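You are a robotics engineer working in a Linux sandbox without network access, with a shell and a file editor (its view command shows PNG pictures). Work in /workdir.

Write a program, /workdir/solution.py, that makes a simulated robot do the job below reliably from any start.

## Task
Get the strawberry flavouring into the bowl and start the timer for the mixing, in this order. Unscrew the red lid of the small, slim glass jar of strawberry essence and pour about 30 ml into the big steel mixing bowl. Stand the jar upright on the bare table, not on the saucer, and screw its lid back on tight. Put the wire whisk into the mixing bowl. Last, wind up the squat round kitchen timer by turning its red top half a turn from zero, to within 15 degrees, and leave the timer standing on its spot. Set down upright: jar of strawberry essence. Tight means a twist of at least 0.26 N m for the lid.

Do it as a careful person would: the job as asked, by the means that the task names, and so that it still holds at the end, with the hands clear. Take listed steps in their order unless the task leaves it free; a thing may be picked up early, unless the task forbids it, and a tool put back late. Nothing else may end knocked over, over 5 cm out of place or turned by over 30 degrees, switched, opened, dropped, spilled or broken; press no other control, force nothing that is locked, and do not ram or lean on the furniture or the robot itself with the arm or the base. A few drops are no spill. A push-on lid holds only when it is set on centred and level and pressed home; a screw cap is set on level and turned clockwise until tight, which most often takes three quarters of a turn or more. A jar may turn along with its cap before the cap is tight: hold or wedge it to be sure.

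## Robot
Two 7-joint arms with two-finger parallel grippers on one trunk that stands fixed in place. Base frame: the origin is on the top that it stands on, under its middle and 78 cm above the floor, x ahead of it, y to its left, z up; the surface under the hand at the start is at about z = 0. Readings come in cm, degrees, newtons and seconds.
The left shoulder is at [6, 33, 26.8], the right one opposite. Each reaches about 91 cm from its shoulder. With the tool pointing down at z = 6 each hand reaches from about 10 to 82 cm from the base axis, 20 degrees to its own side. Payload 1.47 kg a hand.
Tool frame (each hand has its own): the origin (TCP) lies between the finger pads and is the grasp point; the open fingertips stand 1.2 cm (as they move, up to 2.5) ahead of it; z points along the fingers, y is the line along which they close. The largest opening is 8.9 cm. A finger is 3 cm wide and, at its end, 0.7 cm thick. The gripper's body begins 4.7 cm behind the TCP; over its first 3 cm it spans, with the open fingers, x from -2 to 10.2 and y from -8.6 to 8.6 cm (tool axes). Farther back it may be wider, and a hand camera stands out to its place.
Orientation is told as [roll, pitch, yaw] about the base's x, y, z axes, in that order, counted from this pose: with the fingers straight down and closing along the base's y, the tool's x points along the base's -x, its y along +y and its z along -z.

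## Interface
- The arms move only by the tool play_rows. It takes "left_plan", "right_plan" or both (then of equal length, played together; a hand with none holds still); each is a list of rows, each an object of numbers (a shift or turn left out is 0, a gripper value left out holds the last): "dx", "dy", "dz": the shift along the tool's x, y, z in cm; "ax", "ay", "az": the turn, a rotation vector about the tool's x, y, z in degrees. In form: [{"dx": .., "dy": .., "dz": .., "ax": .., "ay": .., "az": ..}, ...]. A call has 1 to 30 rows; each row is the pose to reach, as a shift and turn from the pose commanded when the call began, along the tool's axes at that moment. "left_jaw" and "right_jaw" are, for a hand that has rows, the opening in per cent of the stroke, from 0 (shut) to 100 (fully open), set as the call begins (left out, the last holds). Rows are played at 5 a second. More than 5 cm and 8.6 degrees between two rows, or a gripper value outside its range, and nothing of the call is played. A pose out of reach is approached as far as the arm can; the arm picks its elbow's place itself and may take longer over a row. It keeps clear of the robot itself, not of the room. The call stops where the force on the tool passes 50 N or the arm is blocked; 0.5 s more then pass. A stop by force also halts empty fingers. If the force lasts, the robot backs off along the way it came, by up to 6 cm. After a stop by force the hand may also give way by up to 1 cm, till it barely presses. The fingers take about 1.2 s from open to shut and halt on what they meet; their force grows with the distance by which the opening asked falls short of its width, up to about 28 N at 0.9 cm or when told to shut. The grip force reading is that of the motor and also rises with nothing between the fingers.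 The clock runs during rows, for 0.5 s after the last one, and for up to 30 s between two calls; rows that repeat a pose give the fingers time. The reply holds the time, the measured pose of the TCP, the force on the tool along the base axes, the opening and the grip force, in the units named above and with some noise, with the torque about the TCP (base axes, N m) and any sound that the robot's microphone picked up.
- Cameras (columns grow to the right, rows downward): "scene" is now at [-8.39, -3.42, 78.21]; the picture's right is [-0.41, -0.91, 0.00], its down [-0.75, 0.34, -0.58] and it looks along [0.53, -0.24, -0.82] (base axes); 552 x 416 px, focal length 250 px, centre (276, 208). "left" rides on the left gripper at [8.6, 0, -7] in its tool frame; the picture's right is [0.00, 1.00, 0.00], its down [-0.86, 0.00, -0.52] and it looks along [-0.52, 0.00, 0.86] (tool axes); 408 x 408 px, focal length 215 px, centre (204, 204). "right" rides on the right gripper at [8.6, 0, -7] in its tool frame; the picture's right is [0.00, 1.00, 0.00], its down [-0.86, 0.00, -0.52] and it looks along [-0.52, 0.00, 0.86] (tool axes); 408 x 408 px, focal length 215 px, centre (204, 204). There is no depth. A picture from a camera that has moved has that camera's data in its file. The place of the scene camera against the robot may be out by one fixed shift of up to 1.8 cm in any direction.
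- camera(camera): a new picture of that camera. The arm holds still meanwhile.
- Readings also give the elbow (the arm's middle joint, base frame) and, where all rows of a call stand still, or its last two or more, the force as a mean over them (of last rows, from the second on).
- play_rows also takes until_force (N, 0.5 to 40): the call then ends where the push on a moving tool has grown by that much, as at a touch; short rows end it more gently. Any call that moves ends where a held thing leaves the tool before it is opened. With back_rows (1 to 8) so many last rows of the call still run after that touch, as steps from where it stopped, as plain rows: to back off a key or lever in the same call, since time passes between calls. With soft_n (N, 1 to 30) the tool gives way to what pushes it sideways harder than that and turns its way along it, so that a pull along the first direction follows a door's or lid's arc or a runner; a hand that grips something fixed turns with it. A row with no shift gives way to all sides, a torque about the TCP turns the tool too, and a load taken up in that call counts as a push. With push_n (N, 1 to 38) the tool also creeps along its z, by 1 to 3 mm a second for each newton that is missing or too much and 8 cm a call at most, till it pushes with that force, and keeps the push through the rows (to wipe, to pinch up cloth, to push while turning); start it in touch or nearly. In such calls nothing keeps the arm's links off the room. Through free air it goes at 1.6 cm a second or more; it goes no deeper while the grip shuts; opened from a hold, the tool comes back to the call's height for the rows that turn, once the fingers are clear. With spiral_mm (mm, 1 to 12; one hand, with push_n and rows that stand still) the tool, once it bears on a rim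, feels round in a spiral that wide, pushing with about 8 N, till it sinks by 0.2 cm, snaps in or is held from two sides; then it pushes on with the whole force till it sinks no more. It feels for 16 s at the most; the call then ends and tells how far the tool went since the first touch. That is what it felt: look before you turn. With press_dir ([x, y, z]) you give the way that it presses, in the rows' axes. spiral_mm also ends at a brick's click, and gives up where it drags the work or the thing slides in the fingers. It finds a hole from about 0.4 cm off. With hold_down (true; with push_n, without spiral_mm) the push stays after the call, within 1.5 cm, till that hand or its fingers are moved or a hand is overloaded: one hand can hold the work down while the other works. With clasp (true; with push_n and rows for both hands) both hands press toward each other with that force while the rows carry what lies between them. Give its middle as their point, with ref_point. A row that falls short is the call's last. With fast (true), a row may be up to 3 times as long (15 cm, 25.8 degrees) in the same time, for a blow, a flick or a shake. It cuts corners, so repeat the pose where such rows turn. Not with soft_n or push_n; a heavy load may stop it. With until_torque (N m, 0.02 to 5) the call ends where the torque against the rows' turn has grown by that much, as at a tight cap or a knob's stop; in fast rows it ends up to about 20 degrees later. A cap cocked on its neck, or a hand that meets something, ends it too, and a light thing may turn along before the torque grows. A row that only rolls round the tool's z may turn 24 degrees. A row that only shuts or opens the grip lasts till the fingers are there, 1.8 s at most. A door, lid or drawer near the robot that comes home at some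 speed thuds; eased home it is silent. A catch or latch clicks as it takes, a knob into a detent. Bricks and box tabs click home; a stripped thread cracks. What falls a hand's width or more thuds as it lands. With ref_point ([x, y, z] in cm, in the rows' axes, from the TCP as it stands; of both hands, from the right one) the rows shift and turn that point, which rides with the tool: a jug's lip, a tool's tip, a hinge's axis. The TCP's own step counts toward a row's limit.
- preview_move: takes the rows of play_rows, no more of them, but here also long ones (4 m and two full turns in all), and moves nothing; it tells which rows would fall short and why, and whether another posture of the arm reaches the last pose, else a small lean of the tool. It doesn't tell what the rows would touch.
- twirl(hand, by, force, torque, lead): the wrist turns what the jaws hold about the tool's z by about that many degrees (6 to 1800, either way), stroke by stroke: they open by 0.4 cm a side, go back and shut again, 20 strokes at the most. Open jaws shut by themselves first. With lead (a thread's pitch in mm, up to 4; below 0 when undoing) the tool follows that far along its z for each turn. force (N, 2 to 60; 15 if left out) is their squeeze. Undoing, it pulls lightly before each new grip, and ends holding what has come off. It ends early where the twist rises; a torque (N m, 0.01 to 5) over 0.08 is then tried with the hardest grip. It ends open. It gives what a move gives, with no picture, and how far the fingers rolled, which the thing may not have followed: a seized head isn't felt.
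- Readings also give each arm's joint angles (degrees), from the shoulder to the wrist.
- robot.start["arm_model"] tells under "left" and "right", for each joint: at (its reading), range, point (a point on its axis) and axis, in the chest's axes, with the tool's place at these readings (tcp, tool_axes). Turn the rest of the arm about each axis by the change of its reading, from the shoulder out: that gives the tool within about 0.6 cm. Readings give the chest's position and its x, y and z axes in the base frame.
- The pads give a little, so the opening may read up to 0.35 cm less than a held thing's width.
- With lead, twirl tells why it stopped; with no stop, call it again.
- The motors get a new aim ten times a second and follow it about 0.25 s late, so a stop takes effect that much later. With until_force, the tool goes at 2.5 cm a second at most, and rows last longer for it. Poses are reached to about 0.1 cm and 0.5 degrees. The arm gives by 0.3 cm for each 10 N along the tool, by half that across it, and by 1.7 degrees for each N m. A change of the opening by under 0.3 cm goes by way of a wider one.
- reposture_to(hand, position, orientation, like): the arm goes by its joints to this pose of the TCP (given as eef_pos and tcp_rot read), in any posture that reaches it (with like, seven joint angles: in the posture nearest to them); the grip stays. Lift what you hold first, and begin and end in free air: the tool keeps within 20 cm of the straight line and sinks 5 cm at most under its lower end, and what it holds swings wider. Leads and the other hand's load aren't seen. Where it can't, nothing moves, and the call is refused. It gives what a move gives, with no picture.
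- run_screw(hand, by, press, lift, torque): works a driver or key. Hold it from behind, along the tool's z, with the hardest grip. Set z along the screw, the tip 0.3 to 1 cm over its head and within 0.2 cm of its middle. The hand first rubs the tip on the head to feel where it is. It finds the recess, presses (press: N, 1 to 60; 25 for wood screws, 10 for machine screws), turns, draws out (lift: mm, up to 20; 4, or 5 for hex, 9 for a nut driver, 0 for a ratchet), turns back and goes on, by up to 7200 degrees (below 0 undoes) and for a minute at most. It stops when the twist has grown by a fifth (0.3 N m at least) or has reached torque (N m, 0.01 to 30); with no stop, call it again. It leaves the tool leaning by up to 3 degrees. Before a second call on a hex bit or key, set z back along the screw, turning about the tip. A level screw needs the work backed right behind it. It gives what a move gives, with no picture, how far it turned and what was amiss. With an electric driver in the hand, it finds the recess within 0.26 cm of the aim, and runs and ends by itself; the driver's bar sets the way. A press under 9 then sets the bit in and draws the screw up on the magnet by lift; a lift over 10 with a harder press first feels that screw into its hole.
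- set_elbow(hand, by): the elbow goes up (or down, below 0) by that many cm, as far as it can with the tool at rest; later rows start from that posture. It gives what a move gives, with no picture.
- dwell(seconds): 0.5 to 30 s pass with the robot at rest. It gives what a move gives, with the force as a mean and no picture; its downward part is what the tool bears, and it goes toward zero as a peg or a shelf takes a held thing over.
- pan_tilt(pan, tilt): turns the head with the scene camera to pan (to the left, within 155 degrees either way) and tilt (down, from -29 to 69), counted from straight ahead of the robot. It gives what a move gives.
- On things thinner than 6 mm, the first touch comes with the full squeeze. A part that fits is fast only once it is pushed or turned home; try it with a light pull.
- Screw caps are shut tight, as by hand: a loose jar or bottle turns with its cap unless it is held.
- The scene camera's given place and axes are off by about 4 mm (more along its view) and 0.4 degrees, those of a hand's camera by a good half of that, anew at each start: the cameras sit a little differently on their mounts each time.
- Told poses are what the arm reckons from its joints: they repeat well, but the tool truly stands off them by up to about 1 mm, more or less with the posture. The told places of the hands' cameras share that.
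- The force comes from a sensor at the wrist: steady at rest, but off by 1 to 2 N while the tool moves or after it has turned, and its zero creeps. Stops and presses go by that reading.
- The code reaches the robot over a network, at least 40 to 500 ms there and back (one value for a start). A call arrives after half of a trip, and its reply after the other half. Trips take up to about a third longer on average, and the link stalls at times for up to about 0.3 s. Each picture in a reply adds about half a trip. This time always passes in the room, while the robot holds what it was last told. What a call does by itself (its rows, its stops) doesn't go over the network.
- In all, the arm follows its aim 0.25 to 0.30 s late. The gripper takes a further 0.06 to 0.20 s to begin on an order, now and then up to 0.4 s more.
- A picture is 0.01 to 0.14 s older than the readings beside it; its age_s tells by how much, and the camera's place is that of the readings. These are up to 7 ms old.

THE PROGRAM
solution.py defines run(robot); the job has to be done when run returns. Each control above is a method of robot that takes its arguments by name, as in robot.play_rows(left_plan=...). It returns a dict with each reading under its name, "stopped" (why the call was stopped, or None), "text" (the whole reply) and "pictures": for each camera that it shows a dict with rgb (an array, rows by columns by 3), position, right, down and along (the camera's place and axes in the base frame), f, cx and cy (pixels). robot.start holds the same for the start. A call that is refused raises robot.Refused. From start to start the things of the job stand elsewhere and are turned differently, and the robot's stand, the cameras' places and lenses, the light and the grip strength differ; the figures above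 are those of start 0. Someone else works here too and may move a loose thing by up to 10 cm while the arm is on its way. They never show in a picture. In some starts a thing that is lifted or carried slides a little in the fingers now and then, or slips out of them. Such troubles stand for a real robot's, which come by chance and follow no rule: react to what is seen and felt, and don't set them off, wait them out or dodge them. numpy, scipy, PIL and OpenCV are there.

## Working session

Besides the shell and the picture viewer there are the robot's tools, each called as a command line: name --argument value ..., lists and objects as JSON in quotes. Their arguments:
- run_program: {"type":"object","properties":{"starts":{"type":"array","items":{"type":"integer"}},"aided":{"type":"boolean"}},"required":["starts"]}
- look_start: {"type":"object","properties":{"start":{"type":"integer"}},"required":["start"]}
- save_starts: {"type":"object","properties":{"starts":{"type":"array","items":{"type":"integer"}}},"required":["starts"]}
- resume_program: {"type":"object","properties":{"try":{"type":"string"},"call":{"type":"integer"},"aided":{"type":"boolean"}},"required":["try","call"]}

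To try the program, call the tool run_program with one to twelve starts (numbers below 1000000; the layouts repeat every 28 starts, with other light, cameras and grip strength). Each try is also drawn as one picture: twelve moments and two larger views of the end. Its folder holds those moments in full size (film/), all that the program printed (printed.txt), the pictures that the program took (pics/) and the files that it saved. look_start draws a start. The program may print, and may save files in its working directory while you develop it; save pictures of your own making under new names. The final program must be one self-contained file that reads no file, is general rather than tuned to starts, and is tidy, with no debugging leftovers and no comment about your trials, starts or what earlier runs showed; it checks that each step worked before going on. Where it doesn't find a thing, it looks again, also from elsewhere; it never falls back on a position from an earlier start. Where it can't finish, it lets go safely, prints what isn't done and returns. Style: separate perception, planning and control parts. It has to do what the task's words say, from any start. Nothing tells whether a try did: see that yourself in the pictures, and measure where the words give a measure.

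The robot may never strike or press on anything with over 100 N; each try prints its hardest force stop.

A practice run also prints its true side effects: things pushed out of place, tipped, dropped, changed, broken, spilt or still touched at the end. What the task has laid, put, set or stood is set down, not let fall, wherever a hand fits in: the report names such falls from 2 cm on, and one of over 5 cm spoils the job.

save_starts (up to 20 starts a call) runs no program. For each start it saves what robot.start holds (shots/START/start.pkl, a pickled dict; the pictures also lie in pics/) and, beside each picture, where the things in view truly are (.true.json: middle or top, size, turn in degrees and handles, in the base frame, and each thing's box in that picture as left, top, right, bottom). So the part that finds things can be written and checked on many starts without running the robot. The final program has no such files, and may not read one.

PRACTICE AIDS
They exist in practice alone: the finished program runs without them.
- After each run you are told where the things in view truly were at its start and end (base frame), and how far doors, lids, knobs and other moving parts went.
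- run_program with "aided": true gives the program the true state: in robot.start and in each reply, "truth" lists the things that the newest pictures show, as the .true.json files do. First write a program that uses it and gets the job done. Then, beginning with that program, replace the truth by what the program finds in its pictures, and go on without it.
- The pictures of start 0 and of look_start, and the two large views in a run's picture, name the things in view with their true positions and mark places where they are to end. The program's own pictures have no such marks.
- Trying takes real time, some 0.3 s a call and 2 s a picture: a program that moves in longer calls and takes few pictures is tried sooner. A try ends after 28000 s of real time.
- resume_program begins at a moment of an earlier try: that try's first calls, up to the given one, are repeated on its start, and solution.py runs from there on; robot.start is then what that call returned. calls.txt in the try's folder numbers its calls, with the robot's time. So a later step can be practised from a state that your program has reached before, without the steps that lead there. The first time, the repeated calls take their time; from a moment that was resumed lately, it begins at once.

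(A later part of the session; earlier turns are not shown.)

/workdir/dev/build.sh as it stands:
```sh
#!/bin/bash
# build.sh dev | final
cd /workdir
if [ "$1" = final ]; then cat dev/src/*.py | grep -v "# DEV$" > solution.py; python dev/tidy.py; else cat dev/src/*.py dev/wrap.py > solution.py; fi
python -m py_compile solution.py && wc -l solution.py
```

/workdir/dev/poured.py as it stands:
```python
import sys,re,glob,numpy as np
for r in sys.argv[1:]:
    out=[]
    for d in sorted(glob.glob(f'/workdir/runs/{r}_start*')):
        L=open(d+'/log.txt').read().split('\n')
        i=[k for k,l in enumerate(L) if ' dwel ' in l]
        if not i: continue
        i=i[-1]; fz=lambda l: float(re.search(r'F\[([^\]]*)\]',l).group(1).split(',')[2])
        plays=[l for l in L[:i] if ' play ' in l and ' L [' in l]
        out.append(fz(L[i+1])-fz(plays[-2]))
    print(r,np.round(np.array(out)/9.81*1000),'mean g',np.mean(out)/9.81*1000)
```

run_program --starts '[236,211,227,223,203,204,205,206,207,209,210,215]'

```text
start 236: the program ran to its end; ended at 442 s after 219 calls; force stops 0; side effects: none; picture: runs/038_start236/film.png
truly, at the start (base frame, cm): jar of strawberry essence middle [30.0, -27.4, 5.6], turned -90.0 degrees; steel mixing bowl middle [54.1, -21.6, 6.3], turned -87.0 degrees; work table top [32.0, 20.0, 0.0], turned -90.0 degrees; whisk middle [55.0, 7.8, 2.7], turned 0.0 degrees; dial middle [24.3, -9.4, 4.8], turned to 0.0 degrees (shut 0.0, open 355.0); lid middle [70.5, 13.6, 26.8], turned -90.0 degrees; leafy cutting middle [39.9, -44.3, 4.3], turned -90.0 degrees; rose middle [39.8, -41.2, 4.0], turned -90.0 degrees; sunflower oil bottle middle [70.5, 13.6, 13.7], turned -90.0 degrees; lid middle [30.0, -27.4, 10.1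], turned -90.0 degrees; small glass middle [40.0, -42.0, 2.3], turned -90.0 degrees; dish of oil middle [67.0, 0.6, 2.3], turned -90.0 degrees; sieve middle [36.6, 21.1, 2.7], turned -146.0 degrees; kitchen timer middle [24.3, -9.4, 1.7], turned 53.0 degrees; glass plate middle [41.2, 22.9, 1.1], turned -90.0 degrees; lid middle [71.5, 25.6, 9.5], turned -100.0 degrees
truly, at the end (base frame, cm): jar of strawberry essence middle [30.5, 0.6, 5.0], turned -93.0 degrees; steel mixing bowl middle [54.1, -21.6, 6.3], turned -87.0 degrees; work table top [32.0, 20.0, 0.0], turned -90.0 degrees; whisk middle [49.1, -22.6, 9.8], turned 11.0 degrees; dial middle [24.2, -9.6, 4.8], turned to 178.2 degrees (shut 0.0, open 355.0); lid middle [30.5, 0.6, 9.5], turned -111.0 degrees; rose middle [39.8, -41.2, 4.0], turned -90.0 degrees; kitchen timer middle [24.2, -9.6, 1.7], turned 49.0 degrees; leafy cutting middle [39.9, -44.3, 4.3], turned -90.0 degrees; small glass middle [40.0, -42.0, 2.3], turned -90.0 degrees; saucer middle [30.0, -27.4, 1.0], turned -90.0 degrees
truly, parts that move: dial turns from 0 (shut) to 355 (open) degrees: 0 at the start, 0 to 178.8 on the way, 178.2 at the end

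start 211: the program ran to its end; ended at 428 s after 233 calls; force stops 0; side effects: none; picture: runs/038_start211/film.png
truly, at the start (base frame, cm): jar of strawberry essence middle [30.0, -27.6, 5.6], turned -90.0 degrees; steel mixing bowl middle [55.4, -21.4, 6.3], turned -173.0 degrees; work table top [32.0, 20.0, 0.0], turned -90.0 degrees; whisk middle [55.0, 7.7, 2.7], turned 0.0 degrees; dial middle [21.1, -6.2, 4.8], turned to 0.0 degrees (shut 0.0, open 355.0); lid middle [30.0, -27.6, 10.1], turned -90.0 degrees; sieve middle [36.6, 21.0, 2.7], turned -146.0 degrees; glass plate middle [41.2, 22.8, 1.1], turned -90.0 degrees; kitchen timer middle [21.1, -6.2, 1.7], turned -17.0 degrees; sunflower oil bottle middle [70.5, 13.4, 13.7], turned -90.0 degrees; dish of oil middle [67.0, 0.4, 2.3], turned -90.0 degrees; rose middle [39.8, -41.2, 4.0], turned -90.0 degrees; saucer middle [30.0, -27.6, 1.0], turned -90.0 degrees; leafy cutting middle [39.9, -44.3, 4.3], turned -90.0 degrees
truly, at the end (base frame, cm): jar of strawberry essence middle [33.4, -14.5, 5.0], turned -91.0 degrees; steel mixing bowl middle [55.4, -21.4, 6.3], turned -173.0 degrees; work table top [32.0, 20.0, 0.0], turned -90.0 degrees; whisk middle [50.3, -22.8, 9.8], turned 12.0 degrees; dial middle [21.0, -6.2, 4.8], turned to 180.9 degrees (shut 0.0, open 355.0); lid middle [33.4, -14.5, 9.5], turned -39.0 degrees; rose middle [39.8, -41.2, 4.0], turned -90.0 degrees; kitchen timer middle [21.0, -6.2, 1.7], turned -18.0 degrees; leafy cutting middle [39.9, -44.3, 4.3], turned -90.0 degrees; small glass middle [40.0, -42.0, 2.3], turned -90.0 degrees; saucer middle [30.0, -27.6, 1.0], turned -90.0 degrees
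truly, parts that move: dial turns from 0 (shut) to 355 (open) degrees: 0 at the start, 0 to 181.3 on the way, 180.9 at the end

start 227: the program ran to its end; ended at 419 s after 218 calls; force stops 0; side effects: none; picture: runs/038_start227/film.png
truly, at the start (base frame, cm): jar of strawberry essence middle [33.3, -18.0, 5.6], turned -90.0 degrees; steel mixing bowl middle [63.1, -18.3, 6.3], turned 1.0 degrees; work table top [32.0, 25.0, 0.0], turned -90.0 degrees; whisk middle [58.3, 17.2, 2.7], turned 0.0 degrees; dial middle [18.1, -3.9, 4.8], turned to 0.0 degrees (shut 0.0, open 355.0); lid middle [33.3, -18.0, 10.1], turned -90.0 degrees; rose middle [39.8, -36.2, 4.0], turned -90.0 degrees; lid middle [73.8, 23.0, 26.8], turned -90.0 degrees; saucer middle [33.3, -18.0, 1.0], turned -90.0 degrees; leafy cutting middle [39.9, -39.3, 4.3], turned -90.0 degrees; sieve middle [40.0, 30.6, 2.7], turned -146.0 degrees; small glass middle [40.0, -37.0, 2.3], turned -90.0 degrees; glass plate middle [44.6, 32.4, 1.1], turned -90.0 degrees; kitchen timer middle [18.1, -3.9, 1.7], turned -179.0 degrees
truly, at the end (base frame, cm): jar of strawberry essence middle [32.1, -2.4, 5.0], turned -86.0 degrees; steel mixing bowl middle [63.1, -18.3, 6.3], turned 1.0 degrees; work table top [32.0, 25.0, 0.0], turned -90.0 degrees; whisk middle [57.8, -18.0, 9.8], turned -12.0 degrees; dial middle [18.1, -4.1, 4.8], turned to 180.5 degrees (shut 0.0, open 355.0); lid middle [32.1, -2.4, 9.5], turned -139.0 degrees; rose middle [39.8, -36.2, 4.0], turned -90.0 degrees; leafy cutting middle [39.9, -39.3, 4.3], turned -90.0 degrees; kitchen timer middle [18.1, -4.1, 1.7], turned 179.0 degrees; small glass middle [40.0, -37.0, 2.3], turned -90.0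 degrees; saucer middle [33.3, -18.0, 1.0], turned -90.0 degrees
truly, parts that move: dial turns from 0 (shut) to 355 (open) degrees: 0 at the start, 0 to 181.1 on the way, 180.5 at the end

start 223: the program ran to its end; ended at 471 s after 244 calls; force stops 0; side effects: none; picture: runs/038_start223/film.png
truly, at the start (base frame, cm): jar of strawberry essence middle [35.0, -23.0, 5.6], turned -90.0 degrees; steel mixing bowl middle [62.9, -17.5, 6.3], turned -87.0 degrees; work table top [37.0, 25.0, 0.0], turned -90.0 degrees; whisk middle [60.0, 12.3, 2.7], turned 0.0 degrees; dial middle [22.8, 0.8, 4.8], turned to 0.0 degrees (shut 0.0, open 355.0); lid middle [35.0, -23.0, 10.1], turned -90.0 degrees; saucer middle [35.0, -23.0, 1.0], turned -90.0 degrees; rose middle [44.8, -36.2, 4.0], turned -90.0 degrees; leafy cutting middle [44.9, -39.3, 4.3], turned -90.0 degrees; small glass middle [45.0, -37.0, 2.3], turned -90.0 degrees; lid middle [75.5, 18.0, 26.8], turned -90.0 degrees; sieve middle [41.6, 25.6, 2.7], turned -146.0 degrees; kitchen timer middle [22.8, 0.8, 1.7], turned 109.0 degrees; glass plate middle [46.2, 27.4, 1.1], turned -90.0 degrees
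truly, at the end (base frame, cm): jar of strawberry essence middle [33.5, -7.0, 5.0], turned -91.0 degrees; steel mixing bowl middle [62.9, -17.5, 6.3], turned -87.0 degrees; whisk middle [57.8, -16.9, 9.9], turned -10.0 degrees; dial middle [22.7, 0.8, 4.8], turned to 178.8 degrees (shut 0.0, open 355.0); lid middle [33.5, -7.0, 9.5], turned -124.0 degrees; kitchen timer middle [22.7, 0.8, 1.7], turned 107.0 degrees; sieve middle [41.6, 25.6, 2.7], turned -146.0 degrees; glass plate middle [46.2, 27.4, 1.1], turned -90.0 degrees; spoon middle [45.0, 51.5, 0.9], turned 6.0 degrees; lid middle [75.5, 18.0, 26.8], turned -90.0 degrees; egg middle [27.5, 58.6, 3.1], turned -87.0 degrees; saucer middle [35.0, -23.0, 1.0], turned -90.0 degrees; measuring cup middle [26.9, 63.7, 2.9], turned 106.0 degrees; teaspoon middle [48.0, 58.5, 0.7], turned -6.0 degrees; lid middle [74.0, 38.0, 9.5], turned -85.0 degrees; pastry brush middle [65.0, 42.0, 0.6], turned -90.0 degrees
truly, parts that move: dial turns from 0 (shut) to 355 (open) degrees: 0 at the start, 0 to 179.7 on the way, 178.8 at the end

start 203: the program ran to its end; ended at 454 s after 229 calls; force stops 0; side effects: none; picture: runs/038_start203/film.png
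truly, at the start (base frame, cm): jar of strawberry essence middle [30.0, -27.0, 5.6], turned -90.0 degrees; steel mixing bowl middle [65.5, -25.3, 6.3], turned -91.0 degrees; work table top [32.0, 20.0, 0.0], turned -90.0 degrees; whisk middle [55.0, 8.2, 2.7], turned 0.0 degrees; dial middle [9.6, -7.4, 4.8], turned to 0.0 degrees (shut 0.0, open 355.0); lid middle [70.5, 14.0, 26.8], turned -90.0 degrees; lid middle [30.0, -27.0, 10.1], turned -90.0 degrees; sunflower oil bottle middle [70.5, 14.0, 13.7], turned -90.0 degrees; dish of oil middle [67.0, 1.0, 2.3], turned -90.0 degrees; sieve middle [36.6, 21.5, 2.7], turned -146.0 degrees; rose middle [39.8, -41.2, 4.0], turned -90.0 degrees; saucer middle [30.0, -27.0, 1.0], turned -90.0 degrees; glass plate middle [41.2, 23.3, 1.1], turned -90.0 degrees; leafy cutting middle [39.9, -44.3, 4.3], turned -90.0 degrees; lid middle [71.5, 26.0, 9.5], turned -100.0 degrees
truly, at the end (base frame, cm): jar of strawberry essence middle [26.2, -8.5, 5.0], turned -86.0 degrees; steel mixing bowl middle [65.5, -25.3, 6.3], turned -91.0 degrees; work table top [32.0, 20.0, 0.0], turned -90.0 degrees; whisk middle [60.2, -26.3, 9.7], turned 7.0 degrees; dial middle [9.6, -7.4, 4.8], turned to 181.1 degrees (shut 0.0, open 355.0); lid middle [26.2, -8.5, 9.5], turned -81.0 degrees; rose middle [39.8, -41.2, 4.0], turned -90.0 degrees; kitchen timer middle [9.6, -7.4, 1.7], turned -132.0 degrees; leafy cutting middle [39.9, -44.3, 4.3], turned -90.0 degrees; small glass middle [40.0, -42.0, 2.3], turned -90.0 degrees; saucer middle [30.0, -27.0, 1.0], turned -90.0 degrees
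truly, parts that move: dial turns from 0 (shut) to 355 (open) degrees: 0 at the start, 0 to 181.6 on the way, 181.1 at the end

start 204: the program ran to its end; ended at 430 s after 226 calls; force stops 0; side effects: none; picture: runs/038_start204/film.png
truly, at the start (base frame, cm): jar of strawberry essence middle [28.5, -23.0, 5.6], turned -90.0 degrees; steel mixing bowl middle [57.2, -18.1, 6.3], turned 88.0 degrees; work table top [27.0, 20.0, 0.0], turned -90.0 degrees; whisk middle [53.4, 12.2, 2.7], turned 0.0 degrees; dial middle [27.4, 1.6, 4.8], turned to 0.0 degrees (shut 0.0, open 355.0); lid middle [69.0, 18.0, 26.8], turned -90.0 degrees; lid middle [28.5, -23.0, 10.1], turned -90.0 degrees; saucer middle [28.5, -23.0, 1.0], turned -90.0 degrees; rose middle [34.8, -41.2, 4.0], turned -90.0 degrees; sunflower oil bottle middle [69.0, 18.0, 13.7], turned -90.0 degrees; leafy cutting middle [34.9, -44.3, 4.3], turned -90.0 degrees
truly, at the end (base frame, cm): jar of strawberry essence middle [36.5, -11.4, 5.0], turned -91.0 degrees; steel mixing bowl middle [57.3, -18.1, 6.3], turned 88.0 degrees; work table top [27.0, 20.0, 0.0], turned -90.0 degrees; whisk middle [52.2, -17.3, 9.9], turned -10.0 degrees; dial middle [27.3, 1.5, 4.8], turned to 184.8 degrees (shut 0.0, open 355.0); lid middle [36.5, -11.4, 9.5], turned -83.0 degrees; kitchen timer middle [27.3, 1.5, 1.7], turned -110.0 degrees; rose middle [34.8, -41.2, 4.0], turned -90.0 degrees; leafy cutting middle [34.9, -44.3, 4.3], turned -90.0 degrees; small glass middle [35.0, -42.0, 2.3], turned -90.0 degrees; saucer middle [28.5, -23.0, 1.0], turned -90.0 degrees; sieve middle [35.1, 25.6, 2.7], turned -146.0 degrees; glass plate middle [39.7, 27.4, 1.1], turned -90.0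 degrees
truly, parts that move: dial turns from 0 (shut) to 355 (open) degrees: 0 at the start, 0 to 185.3 on the way, 184.8 at the end

start 205: the program ran to its end; ended at 516 s after 239 calls; force stops 0; side effects: none; picture: runs/038_start205/film.png
truly, at the start (base frame, cm): jar of strawberry essence middle [27.6, -23.0, 5.6], turned -90.0 degrees; steel mixing bowl middle [53.5, -18.5, 6.3], turned -176.0 degrees; work table top [27.0, 20.0, 0.0], turned -90.0 degrees; whisk middle [52.6, 12.2, 2.7], turned 0.0 degrees; dial middle [10.1, -17.2, 4.8], turned to 0.0 degrees (shut 0.0, open 355.0); lid middle [27.6, -23.0, 10.1], turned -90.0 degrees; lid middle [68.1, 18.0, 26.8], turned -90.0 degrees; rose middle [34.8, -41.2, 4.0], turned -90.0 degrees
truly, at the end (base frame, cm): jar of strawberry essence middle [24.5, -7.0, 5.0], turned -90.0 degrees; steel mixing bowl middle [53.5, -18.5, 6.3], turned -176.0 degrees; work table top [27.0, 20.0, 0.0], turned -90.0 degrees; whisk middle [48.5, -20.4, 9.8], turned 15.0 degrees; dial middle [10.3, -17.2, 4.8], turned to 178.6 degrees (shut 0.0, open 355.0); lid middle [24.5, -7.0, 9.5], turned -145.0 degrees; kitchen timer middle [10.3, -17.2, 1.7], turned 7.0 degrees; rose middle [34.8, -41.2, 4.0], turned -90.0 degrees; leafy cutting middle [34.9, -44.3, 4.3], turned -90.0 degrees; small glass middle [35.0, -42.0, 2.3], turned -90.0 degrees; saucer middle [27.6, -23.0, 1.0], turned -90.0 degrees
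truly, parts that move: dial turns from 0 (shut) to 355 (open) degrees: 0 at the start, 0 to 179.2 on the way, 178.6 at the end

start 206: the program ran to its end; ended at 465 s after 219 calls; force stops 0; side effects: none; picture: runs/038_start206/film.png
truly, at the start (base frame, cm): jar of strawberry essence middle [35.0, -22.5, 5.6], turned -90.0 degrees; steel mixing bowl middle [59.0, -14.5, 6.3], turned -90.0 degrees; work table top [37.0, 25.0, 0.0], turned -90.0 degrees; whisk middle [60.0, 12.7, 2.7], turned 0.0 degrees; dial middle [35.6, -2.8, 4.8], turned to 0.0 degrees (shut 0.0, open 355.0); lid middle [35.0, -22.5, 10.1], turned -90.0 degrees; kitchen timer middle [35.6, -2.8, 1.7], turned 11.0 degrees; lid middle [75.5, 18.5, 26.8], turned -90.0 degrees; sieve middle [41.6, 26.0, 2.7], turned -146.0 degrees; saucer middle [35.0, -22.5, 1.0], turned -90.0 degrees; rose middle [44.8, -36.2, 4.0], turned -90.0 degrees; glass plate middle [46.2, 27.8, 1.1], turned -90.0 degrees; leafy cutting middle [44.9, -39.3, 4.3], turned -90.0 degrees
truly, at the end (base frame, cm): jar of strawberry essence middle [14.0, -2.5, 5.0], turned -91.0 degrees; steel mixing bowl middle [59.1, -14.5, 6.3], turned -90.0 degrees; work table top [37.0, 25.0, 0.0], turned -90.0 degrees; whisk middle [53.9, -15.7, 9.8], turned 19.0 degrees; dial middle [35.4, -2.8, 4.8], turned to 181.4 degrees (shut 0.0, open 355.0); kitchen timer middle [35.4, -2.8, 1.7], turned 11.0 degrees; lid middle [14.0, -2.5, 9.5], turned -111.0 degrees; sieve middle [41.6, 26.0, 2.7], turned -146.0 degrees; glass plate middle [46.2, 27.8, 1.1], turned -90.0 degrees; saucer middle [35.0, -22.5, 1.0], turned -90.0 degrees; spoon middle [45.0, 52.0, 0.9], turned 6.0 degrees; lid middle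 [75.5, 18.5, 26.8], turned -90.0 degrees; lid middle [74.0, 38.5, 9.5], turned -85.0 degrees; teaspoon middle [48.0, 59.0, 0.7], turned -6.0 degrees; pastry brush middle [65.0, 42.5, 0.6], turned -90.0 degrees; rose middle [44.8, -36.2, 4.0], turned -90.0 degrees
truly, parts that move: dial turns from 0 (shut) to 355 (open) degrees: 0 at the start, 0 to 182 on the way, 181.4 at the end

start 207: the program ran to its end; ended at 442 s after 219 calls; force stops 0; side effects: none; picture: runs/038_start207/film.png
truly, at the start (base frame, cm): jar of strawberry essence middle [25.6, -23.0, 5.6], turned -90.0 degrees; steel mixing bowl middle [58.6, -21.4, 6.3], turned -76.0 degrees; work table top [32.0, 20.0, 0.0], turned -90.0 degrees; whisk middle [50.5, 12.2, 2.7], turned 0.0 degrees; dial middle [21.7, 0.7, 4.8], turned to 0.0 degrees (shut 0.0, open 355.0); lid middle [66.1, 18.0, 26.8], turned -90.0 degrees; lid middle [25.6, -23.0, 10.1], turned -90.0 degrees; kitchen timer middle [21.7, 0.7, 1.7], turned -111.0 degrees; sunflower oil bottle middle [66.1, 18.0, 13.7], turned -90.0 degrees; sieve middle [32.2, 25.6, 2.7], turned -146.0 degrees; dish of oil middle [62.6, 5.0, 2.3], turned -90.0 degrees; glass plate middle [36.8, 27.4, 1.1], turned -90.0 degrees; rose middle [39.8, -41.2, 4.0], turned -90.0 degrees; saucer middle [25.6, -23.0, 1.0], turned -90.0 degrees; leafy cutting middle [39.9, -44.3, 4.3], turned -90.0 degrees
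truly, at the end (base frame, cm): jar of strawberry essence middle [35.0, -14.6, 5.0], turned -93.0 degrees; steel mixing bowl middle [58.6, -21.4, 6.3], turned -76.0 degrees; work table top [32.0, 20.0, 0.0], turned -90.0 degrees; whisk middle [53.3, -22.5, 9.8], turned 12.0 degrees; dial middle [21.8, 0.6, 4.8], turned to 180.7 degrees (shut 0.0, open 355.0); lid middle [35.0, -14.6, 9.5], turned -138.0 degrees; kitchen timer middle [21.8, 0.6, 1.7], turned -111.0 degrees; lid middle [66.1, 18.0, 26.8], turned -90.0 degrees; sieve middle [32.2, 25.6, 2.7], turned -146.0 degrees; lid middle [64.6, 38.0, 9.5], turned -85.0 degrees; glass plate middle [36.8, 27.4, 1.1], turned -90.0 degrees; lid middle [67.1, 30.0, 9.5], turned -100.0 degrees; spoon middle [35.6, 51.5, 0.9], turned 6.0 degrees; pastry brush middle [55.6, 42.0, 0.6], turned -90.0 degrees; saucer middle [25.6, -23.0, 1.0], turned -90.0 degrees; baking powder jar middle [64.6, 38.0, 5.0], turned -85.0 degrees
truly, parts that move: dial turns from 0 (shut) to 355 (open) degrees: 0 at the start, 0 to 181.6 on the way, 180.7 at the end

start 209: the program ran to its end; ended at 464 s after 220 calls; force stops 0; side effects: none; picture: runs/038_start209/film.png
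truly, at the start (base frame, cm): jar of strawberry essence middle [38.5, -23.0, 5.6], turned -90.0 degrees; steel mixing bowl middle [68.0, -21.2, 6.3], turned 0.0 degrees; work table top [37.0, 20.0, 0.0], turned -90.0 degrees; whisk middle [63.4, 12.2, 2.7], turned 0.0 degrees; dial middle [26.4, -0.4, 4.8], turned to 0.0 degrees (shut 0.0, open 355.0); lid middle [38.5, -23.0, 10.1], turned -90.0 degrees; kitchen timer middle [26.4, -0.4, 1.7], turned -94.0 degrees; saucer middle [38.5, -23.0, 1.0], turned -90.0 degrees; rose middle [44.8, -41.2, 4.0], turned -90.0 degrees; sieve middle [45.1, 25.6, 2.7], turned -146.0 degrees; leafy cutting middle [44.9, -44.3, 4.3], turned -90.0 degrees; glass plate middle [49.7, 27.4, 1.1], turned -90.0 degrees; small glass middle [45.0, -42.0, 2.3], turned -90.0 degrees
truly, at the end (base frame, cm): jar of strawberry essence middle [47.0, -12.9, 5.0], turned -93.0 degrees; steel mixing bowl middle [68.0, -21.2, 6.3], turned 0.0 degrees; work table top [37.0, 20.0, 0.0], turned -90.0 degrees; whisk middle [62.7, -22.3, 9.8], turned 10.0 degrees; dial middle [26.4, -0.3, 4.8], turned to 180.9 degrees (shut 0.0, open 355.0); kitchen timer middle [26.4, -0.3, 1.7], turned -95.0 degrees; lid middle [47.0, -12.9, 9.5], turned -31.0 degrees; sieve middle [45.1, 25.6, 2.7], turned -146.0 degrees; glass plate middle [49.7, 27.4, 1.1], turned -90.0 degrees; spoon middle [48.5, 51.5, 0.9], turned 6.0 degrees; egg middle [31.0, 58.6, 3.1], turned -87.0 degrees; saucer middle [38.5, -23.0, 1.0], turned -90.0 degrees; measuring cup middle [30.4, 63.7, 2.9], turned 106.0 degrees; lid middle [79.0, 18.0, 26.8], turned -90.0 degrees; teaspoon middle [51.5, 58.5, 0.7], turned -6.0 degrees
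truly, parts that move: dial turns from 0 (shut) to 355 (open) degrees: 0 at the start, 0 to 181.5 on the way, 180.9 at the end

start 210: the program ran to its end; ended at 456 s after 219 calls; force stops 0; side effects: none; picture: runs/038_start210/film.png
truly, at the start (base frame, cm): jar of strawberry essence middle [30.0, -25.9, 5.6], turned -90.0 degrees; steel mixing bowl middle [54.0, -17.9, 6.3], turned -90.0 degrees; work table top [32.0, 20.0, 0.0], turned -90.0 degrees; whisk middle [55.0, 9.3, 2.7], turned 0.0 degrees; dial middle [35.4, -6.0, 4.8], turned to 0.0 degrees (shut 0.0, open 355.0); lid middle [70.5, 15.1, 26.8], turned -90.0 degrees; sunflower oil bottle middle [70.5, 15.1, 13.7], turned -90.0 degrees; lid middle [30.0, -25.9, 10.1], turned -90.0 degrees; lid middle [71.5, 27.1, 9.5], turned -100.0 degrees; dish of oil middle [67.0, 2.1, 2.3], turned -90.0 degrees; sieve middle [36.6, 22.7, 2.7], turned -146.0 degrees; glass plate middle [41.2, 24.5, 1.1], turned -90.0 degrees; lid middle [69.0, 35.1, 9.5], turned -85.0 degrees; kitchen timer middle [35.4, -6.0, 1.7], turned -162.0 degrees; salt jar middle [71.5, 27.1, 5.0], turned -100.0 degrees; saucer middle [30.0, -25.9, 1.0], turned -90.0 degrees
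truly, at the end (base frame, cm): jar of strawberry essence middle [14.3, -2.5, 5.0], turned -88.0 degrees; steel mixing bowl middle [54.0, -17.9, 6.3], turned -90.0 degrees; work table top [32.0, 20.0, 0.0], turned -90.0 degrees; whisk middle [49.1, -20.2, 9.8], turned 17.0 degrees; dial middle [35.4, -6.1, 4.8], turned to 177.0 degrees (shut 0.0, open 355.0); lid middle [14.3, -2.5, 9.5], turned -69.0 degrees; kitchen timer middle [35.4, -6.1, 1.7], turned -166.0 degrees; sieve middle [36.6, 22.7, 2.7], turned -146.0 degrees; glass plate middle [41.2, 24.5, 1.1], turned -90.0 degrees; spoon middle [40.0, 48.6, 0.9], turned 6.0 degrees; lid middle [70.5, 15.1, 26.8], turned -90.0 degrees; saucer middle [30.0, -25.9, 1.0], turned -90.0 degrees; lid middle [69.0, 35.1, 9.5], turned -85.0 degrees; teaspoon middle [43.0, 55.6, 0.7], turned -6.0 degrees; pastry brush middle [60.0, 39.1, 0.6], turned -90.0 degrees; egg middle [22.5, 55.7, 3.1], turned -87.0 degrees
truly, parts that move: dial turns from 0 (shut) to 355 (open) degrees: 0 at the start, 0 to 178.2 on the way, 177 at the end

start 215: the program ran to its end; ended at 523 s after 253 calls; force stops 0; side effects: none; picture: runs/038_start215/film.png
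truly, at the start (base frame, cm): jar of strawberry essence middle [26.8, -23.0, 5.6], turned -90.0 degrees; steel mixing bowl middle [60.9, -22.2, 6.3], turned -89.0 degrees; work table top [32.0, 20.0, 0.0], turned -90.0 degrees; whisk middle [51.7, 12.2, 2.7], turned 0.0 degrees; dial middle [7.6, -19.2, 4.8], turned to 0.0 degrees (shut 0.0, open 355.0); lid middle [26.8, -23.0, 10.1], turned -90.0 degrees; lid middle [67.3, 18.0, 26.8], turned -90.0 degrees; sieve middle [33.4, 25.6, 2.7], turned -146.0 degrees; rose middle [39.8, -41.2, 4.0], turned -90.0 degrees
truly, at the end (base frame, cm): jar of strawberry essence middle [24.5, -7.0, 5.0], turned -91.0 degrees; steel mixing bowl middle [60.9, -22.2, 6.3], turned -89.0 degrees; work table top [32.0, 20.0, 0.0], turned -90.0 degrees; whisk middle [55.7, -20.8, 9.8], turned -13.0 degrees; dial middle [7.8, -19.2, 4.8], turned to 176.5 degrees (shut 0.0, open 355.0); lid middle [24.5, -7.0, 9.5], turned -99.0 degrees; rose middle [39.8, -41.2, 4.0], turned -90.0 degrees; kitchen timer middle [7.8, -19.2, 1.7], turned -27.0 degrees; leafy cutting middle [39.9, -44.3, 4.3], turned -90.0 degrees; small glass middle [40.0, -42.0, 2.3], turned -90.0 degrees; saucer middle [26.8, -23.0, 1.0], turned -90.0 degrees
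truly, parts that move: dial turns from 0 (shut) to 355 (open) degrees: 0 at the start, 0 to 177.2 on the way, 176.5 at the end
```

```bash
cd /workdir; for d in runs/038_start*; do echo "${d: -3}: $(ls $d/pics/*.png | xargs -n1 basename | sed -E 's/^[0-9]+_(.).*/\1/' | tr -d '\n') | $(cat $d/printed.txt) | lost $(grep -c LOST $d/log.txt) | $(grep -h '^  \. \(tight\|puddle\|in bowl\|wound\)' $d/log.txt | sed -E 's/  \. //; s/\[[^]]*\]//' | tr '\n' ';')"; done; python dev/poured.py 032 038; cp -r dev/src dev/src_038
```

```text
203: lrslrslrrrrrsllrrrllrslrsrrrslrrrlrrrlrrrsrllll |  | lost 0 | puddle before 0.00;puddle 0.74;tight 0.42;in bowl  12 0.36;wound 91.10;wound 182.50;
204: lrslrslrrrrrsllrrrllrslrsrrrslrrrlrrrlrrrsrllll |  | lost 0 | puddle before 0.00;puddle 0.73;tight 0.45;in bowl  348 0.30;wound 91.20;wound 182.40;
205: lrslrslrrrrrsllrrrllrslrsrrrslrrrlrrrlrrrsrllll |  | lost 0 | puddle before 0.00;puddle 0.74;tight 0.42;in bowl  18 0.32;wound 45.30;wound 90.80;wound 136.30;wound 182.50;
206: lrslrslrrrrrsllrrrllrslrsrrrslrrrlrrrlrrrsrrrrr |  | lost 0 | puddle before 0.00;puddle 0.75;tight 0.45;in bowl  18 0.28;wound 91.20;wound 182.30;
207: lrslrslrrrrrsllrrrllrslrsrrrslrrrlrrrlrrrsrrrrr |  | lost 0 | puddle before 0.00;puddle 0.74;tight 0.45;in bowl  12 0.31;wound 91.10;wound 182.40;
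209: lrslrslrrrrrsllrrrllrslrsrrrslrrrlrrrlrrrsrrrrr |  | lost 0 | puddle before 0.00;puddle 0.74;tight 0.44;in bowl  12 0.31;wound 91.20;wound 182.60;
210: lrslrslrrrrrsllrrrllrslrsrrrslrrrlrrrlrrrsrrrrr |  | lost 0 | puddle before 0.00;puddle 0.74;tight 0.45;in bowl  18 0.33;wound 91.30;wound 182.60;
211: lrslrslrrrrrsllrrrllrslrsrrrslrrrlrrrlrrrsrllll |  | lost 0 | puddle before 0.00;puddle 0.74;tight 0.43;in bowl  12 0.30;wound 91.00;wound 182.50;
215: lrslrslrrrrrsllrrrllrslrsrrrslrrrlrrrlrrrsrllll |  | lost 0 | puddle before 0.00;puddle 0.76;tight 0.45;in bowl  348 0.38;wound 30.30;wound 60.70;wound 91.10;wound 121.50;wound 151.80;wound 182.40;
223: lrslrslrrrrrsllrrrllrslrsrrrslrrrlrrrlrrrsrrrrr |  | lost 0 | puddle before 0.00;puddle 0.74;tight 0.42;in bowl  348 0.38;wound 91.20;wound 182.60;
227: lrslrslrrrrrsllrrrllrslrsrrrslrrrlrrrlrrrsrllll |  | lost 0 | puddle before 0.00;puddle 0.78;tight 0.44;in bowl  348 0.30;wound 91.10;wound 182.20;
236: lrslrslrrrrrsllrrrllrslrsrrrslrrrlrrrlrrrsrllll |  | lost 0 | puddle before 0.00;puddle 0.74;tight 0.44;in bowl  12 0.30;wound 90.90;wound 182.20;
032 [ 39.  54.  21.  37.  27.  27.  35.  36.  36. -13.  48.  14.] mean g 29.901461094121643
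038 [20. 30. 35. 22. 58. 22. 34. 45. 19.  9. 39. 17.] mean g 29.221882432891604
```

```bash
cd /workdir; dev/build.sh final; grep -n "DEV\|note(\|_Spy\|truth\|open(" solution.py; md5sum solution.py; cp solution.py dev/final_039.py
```

```text
1830 solution.py
b689756c33e443c8bca204cc919b8974  solution.py
```

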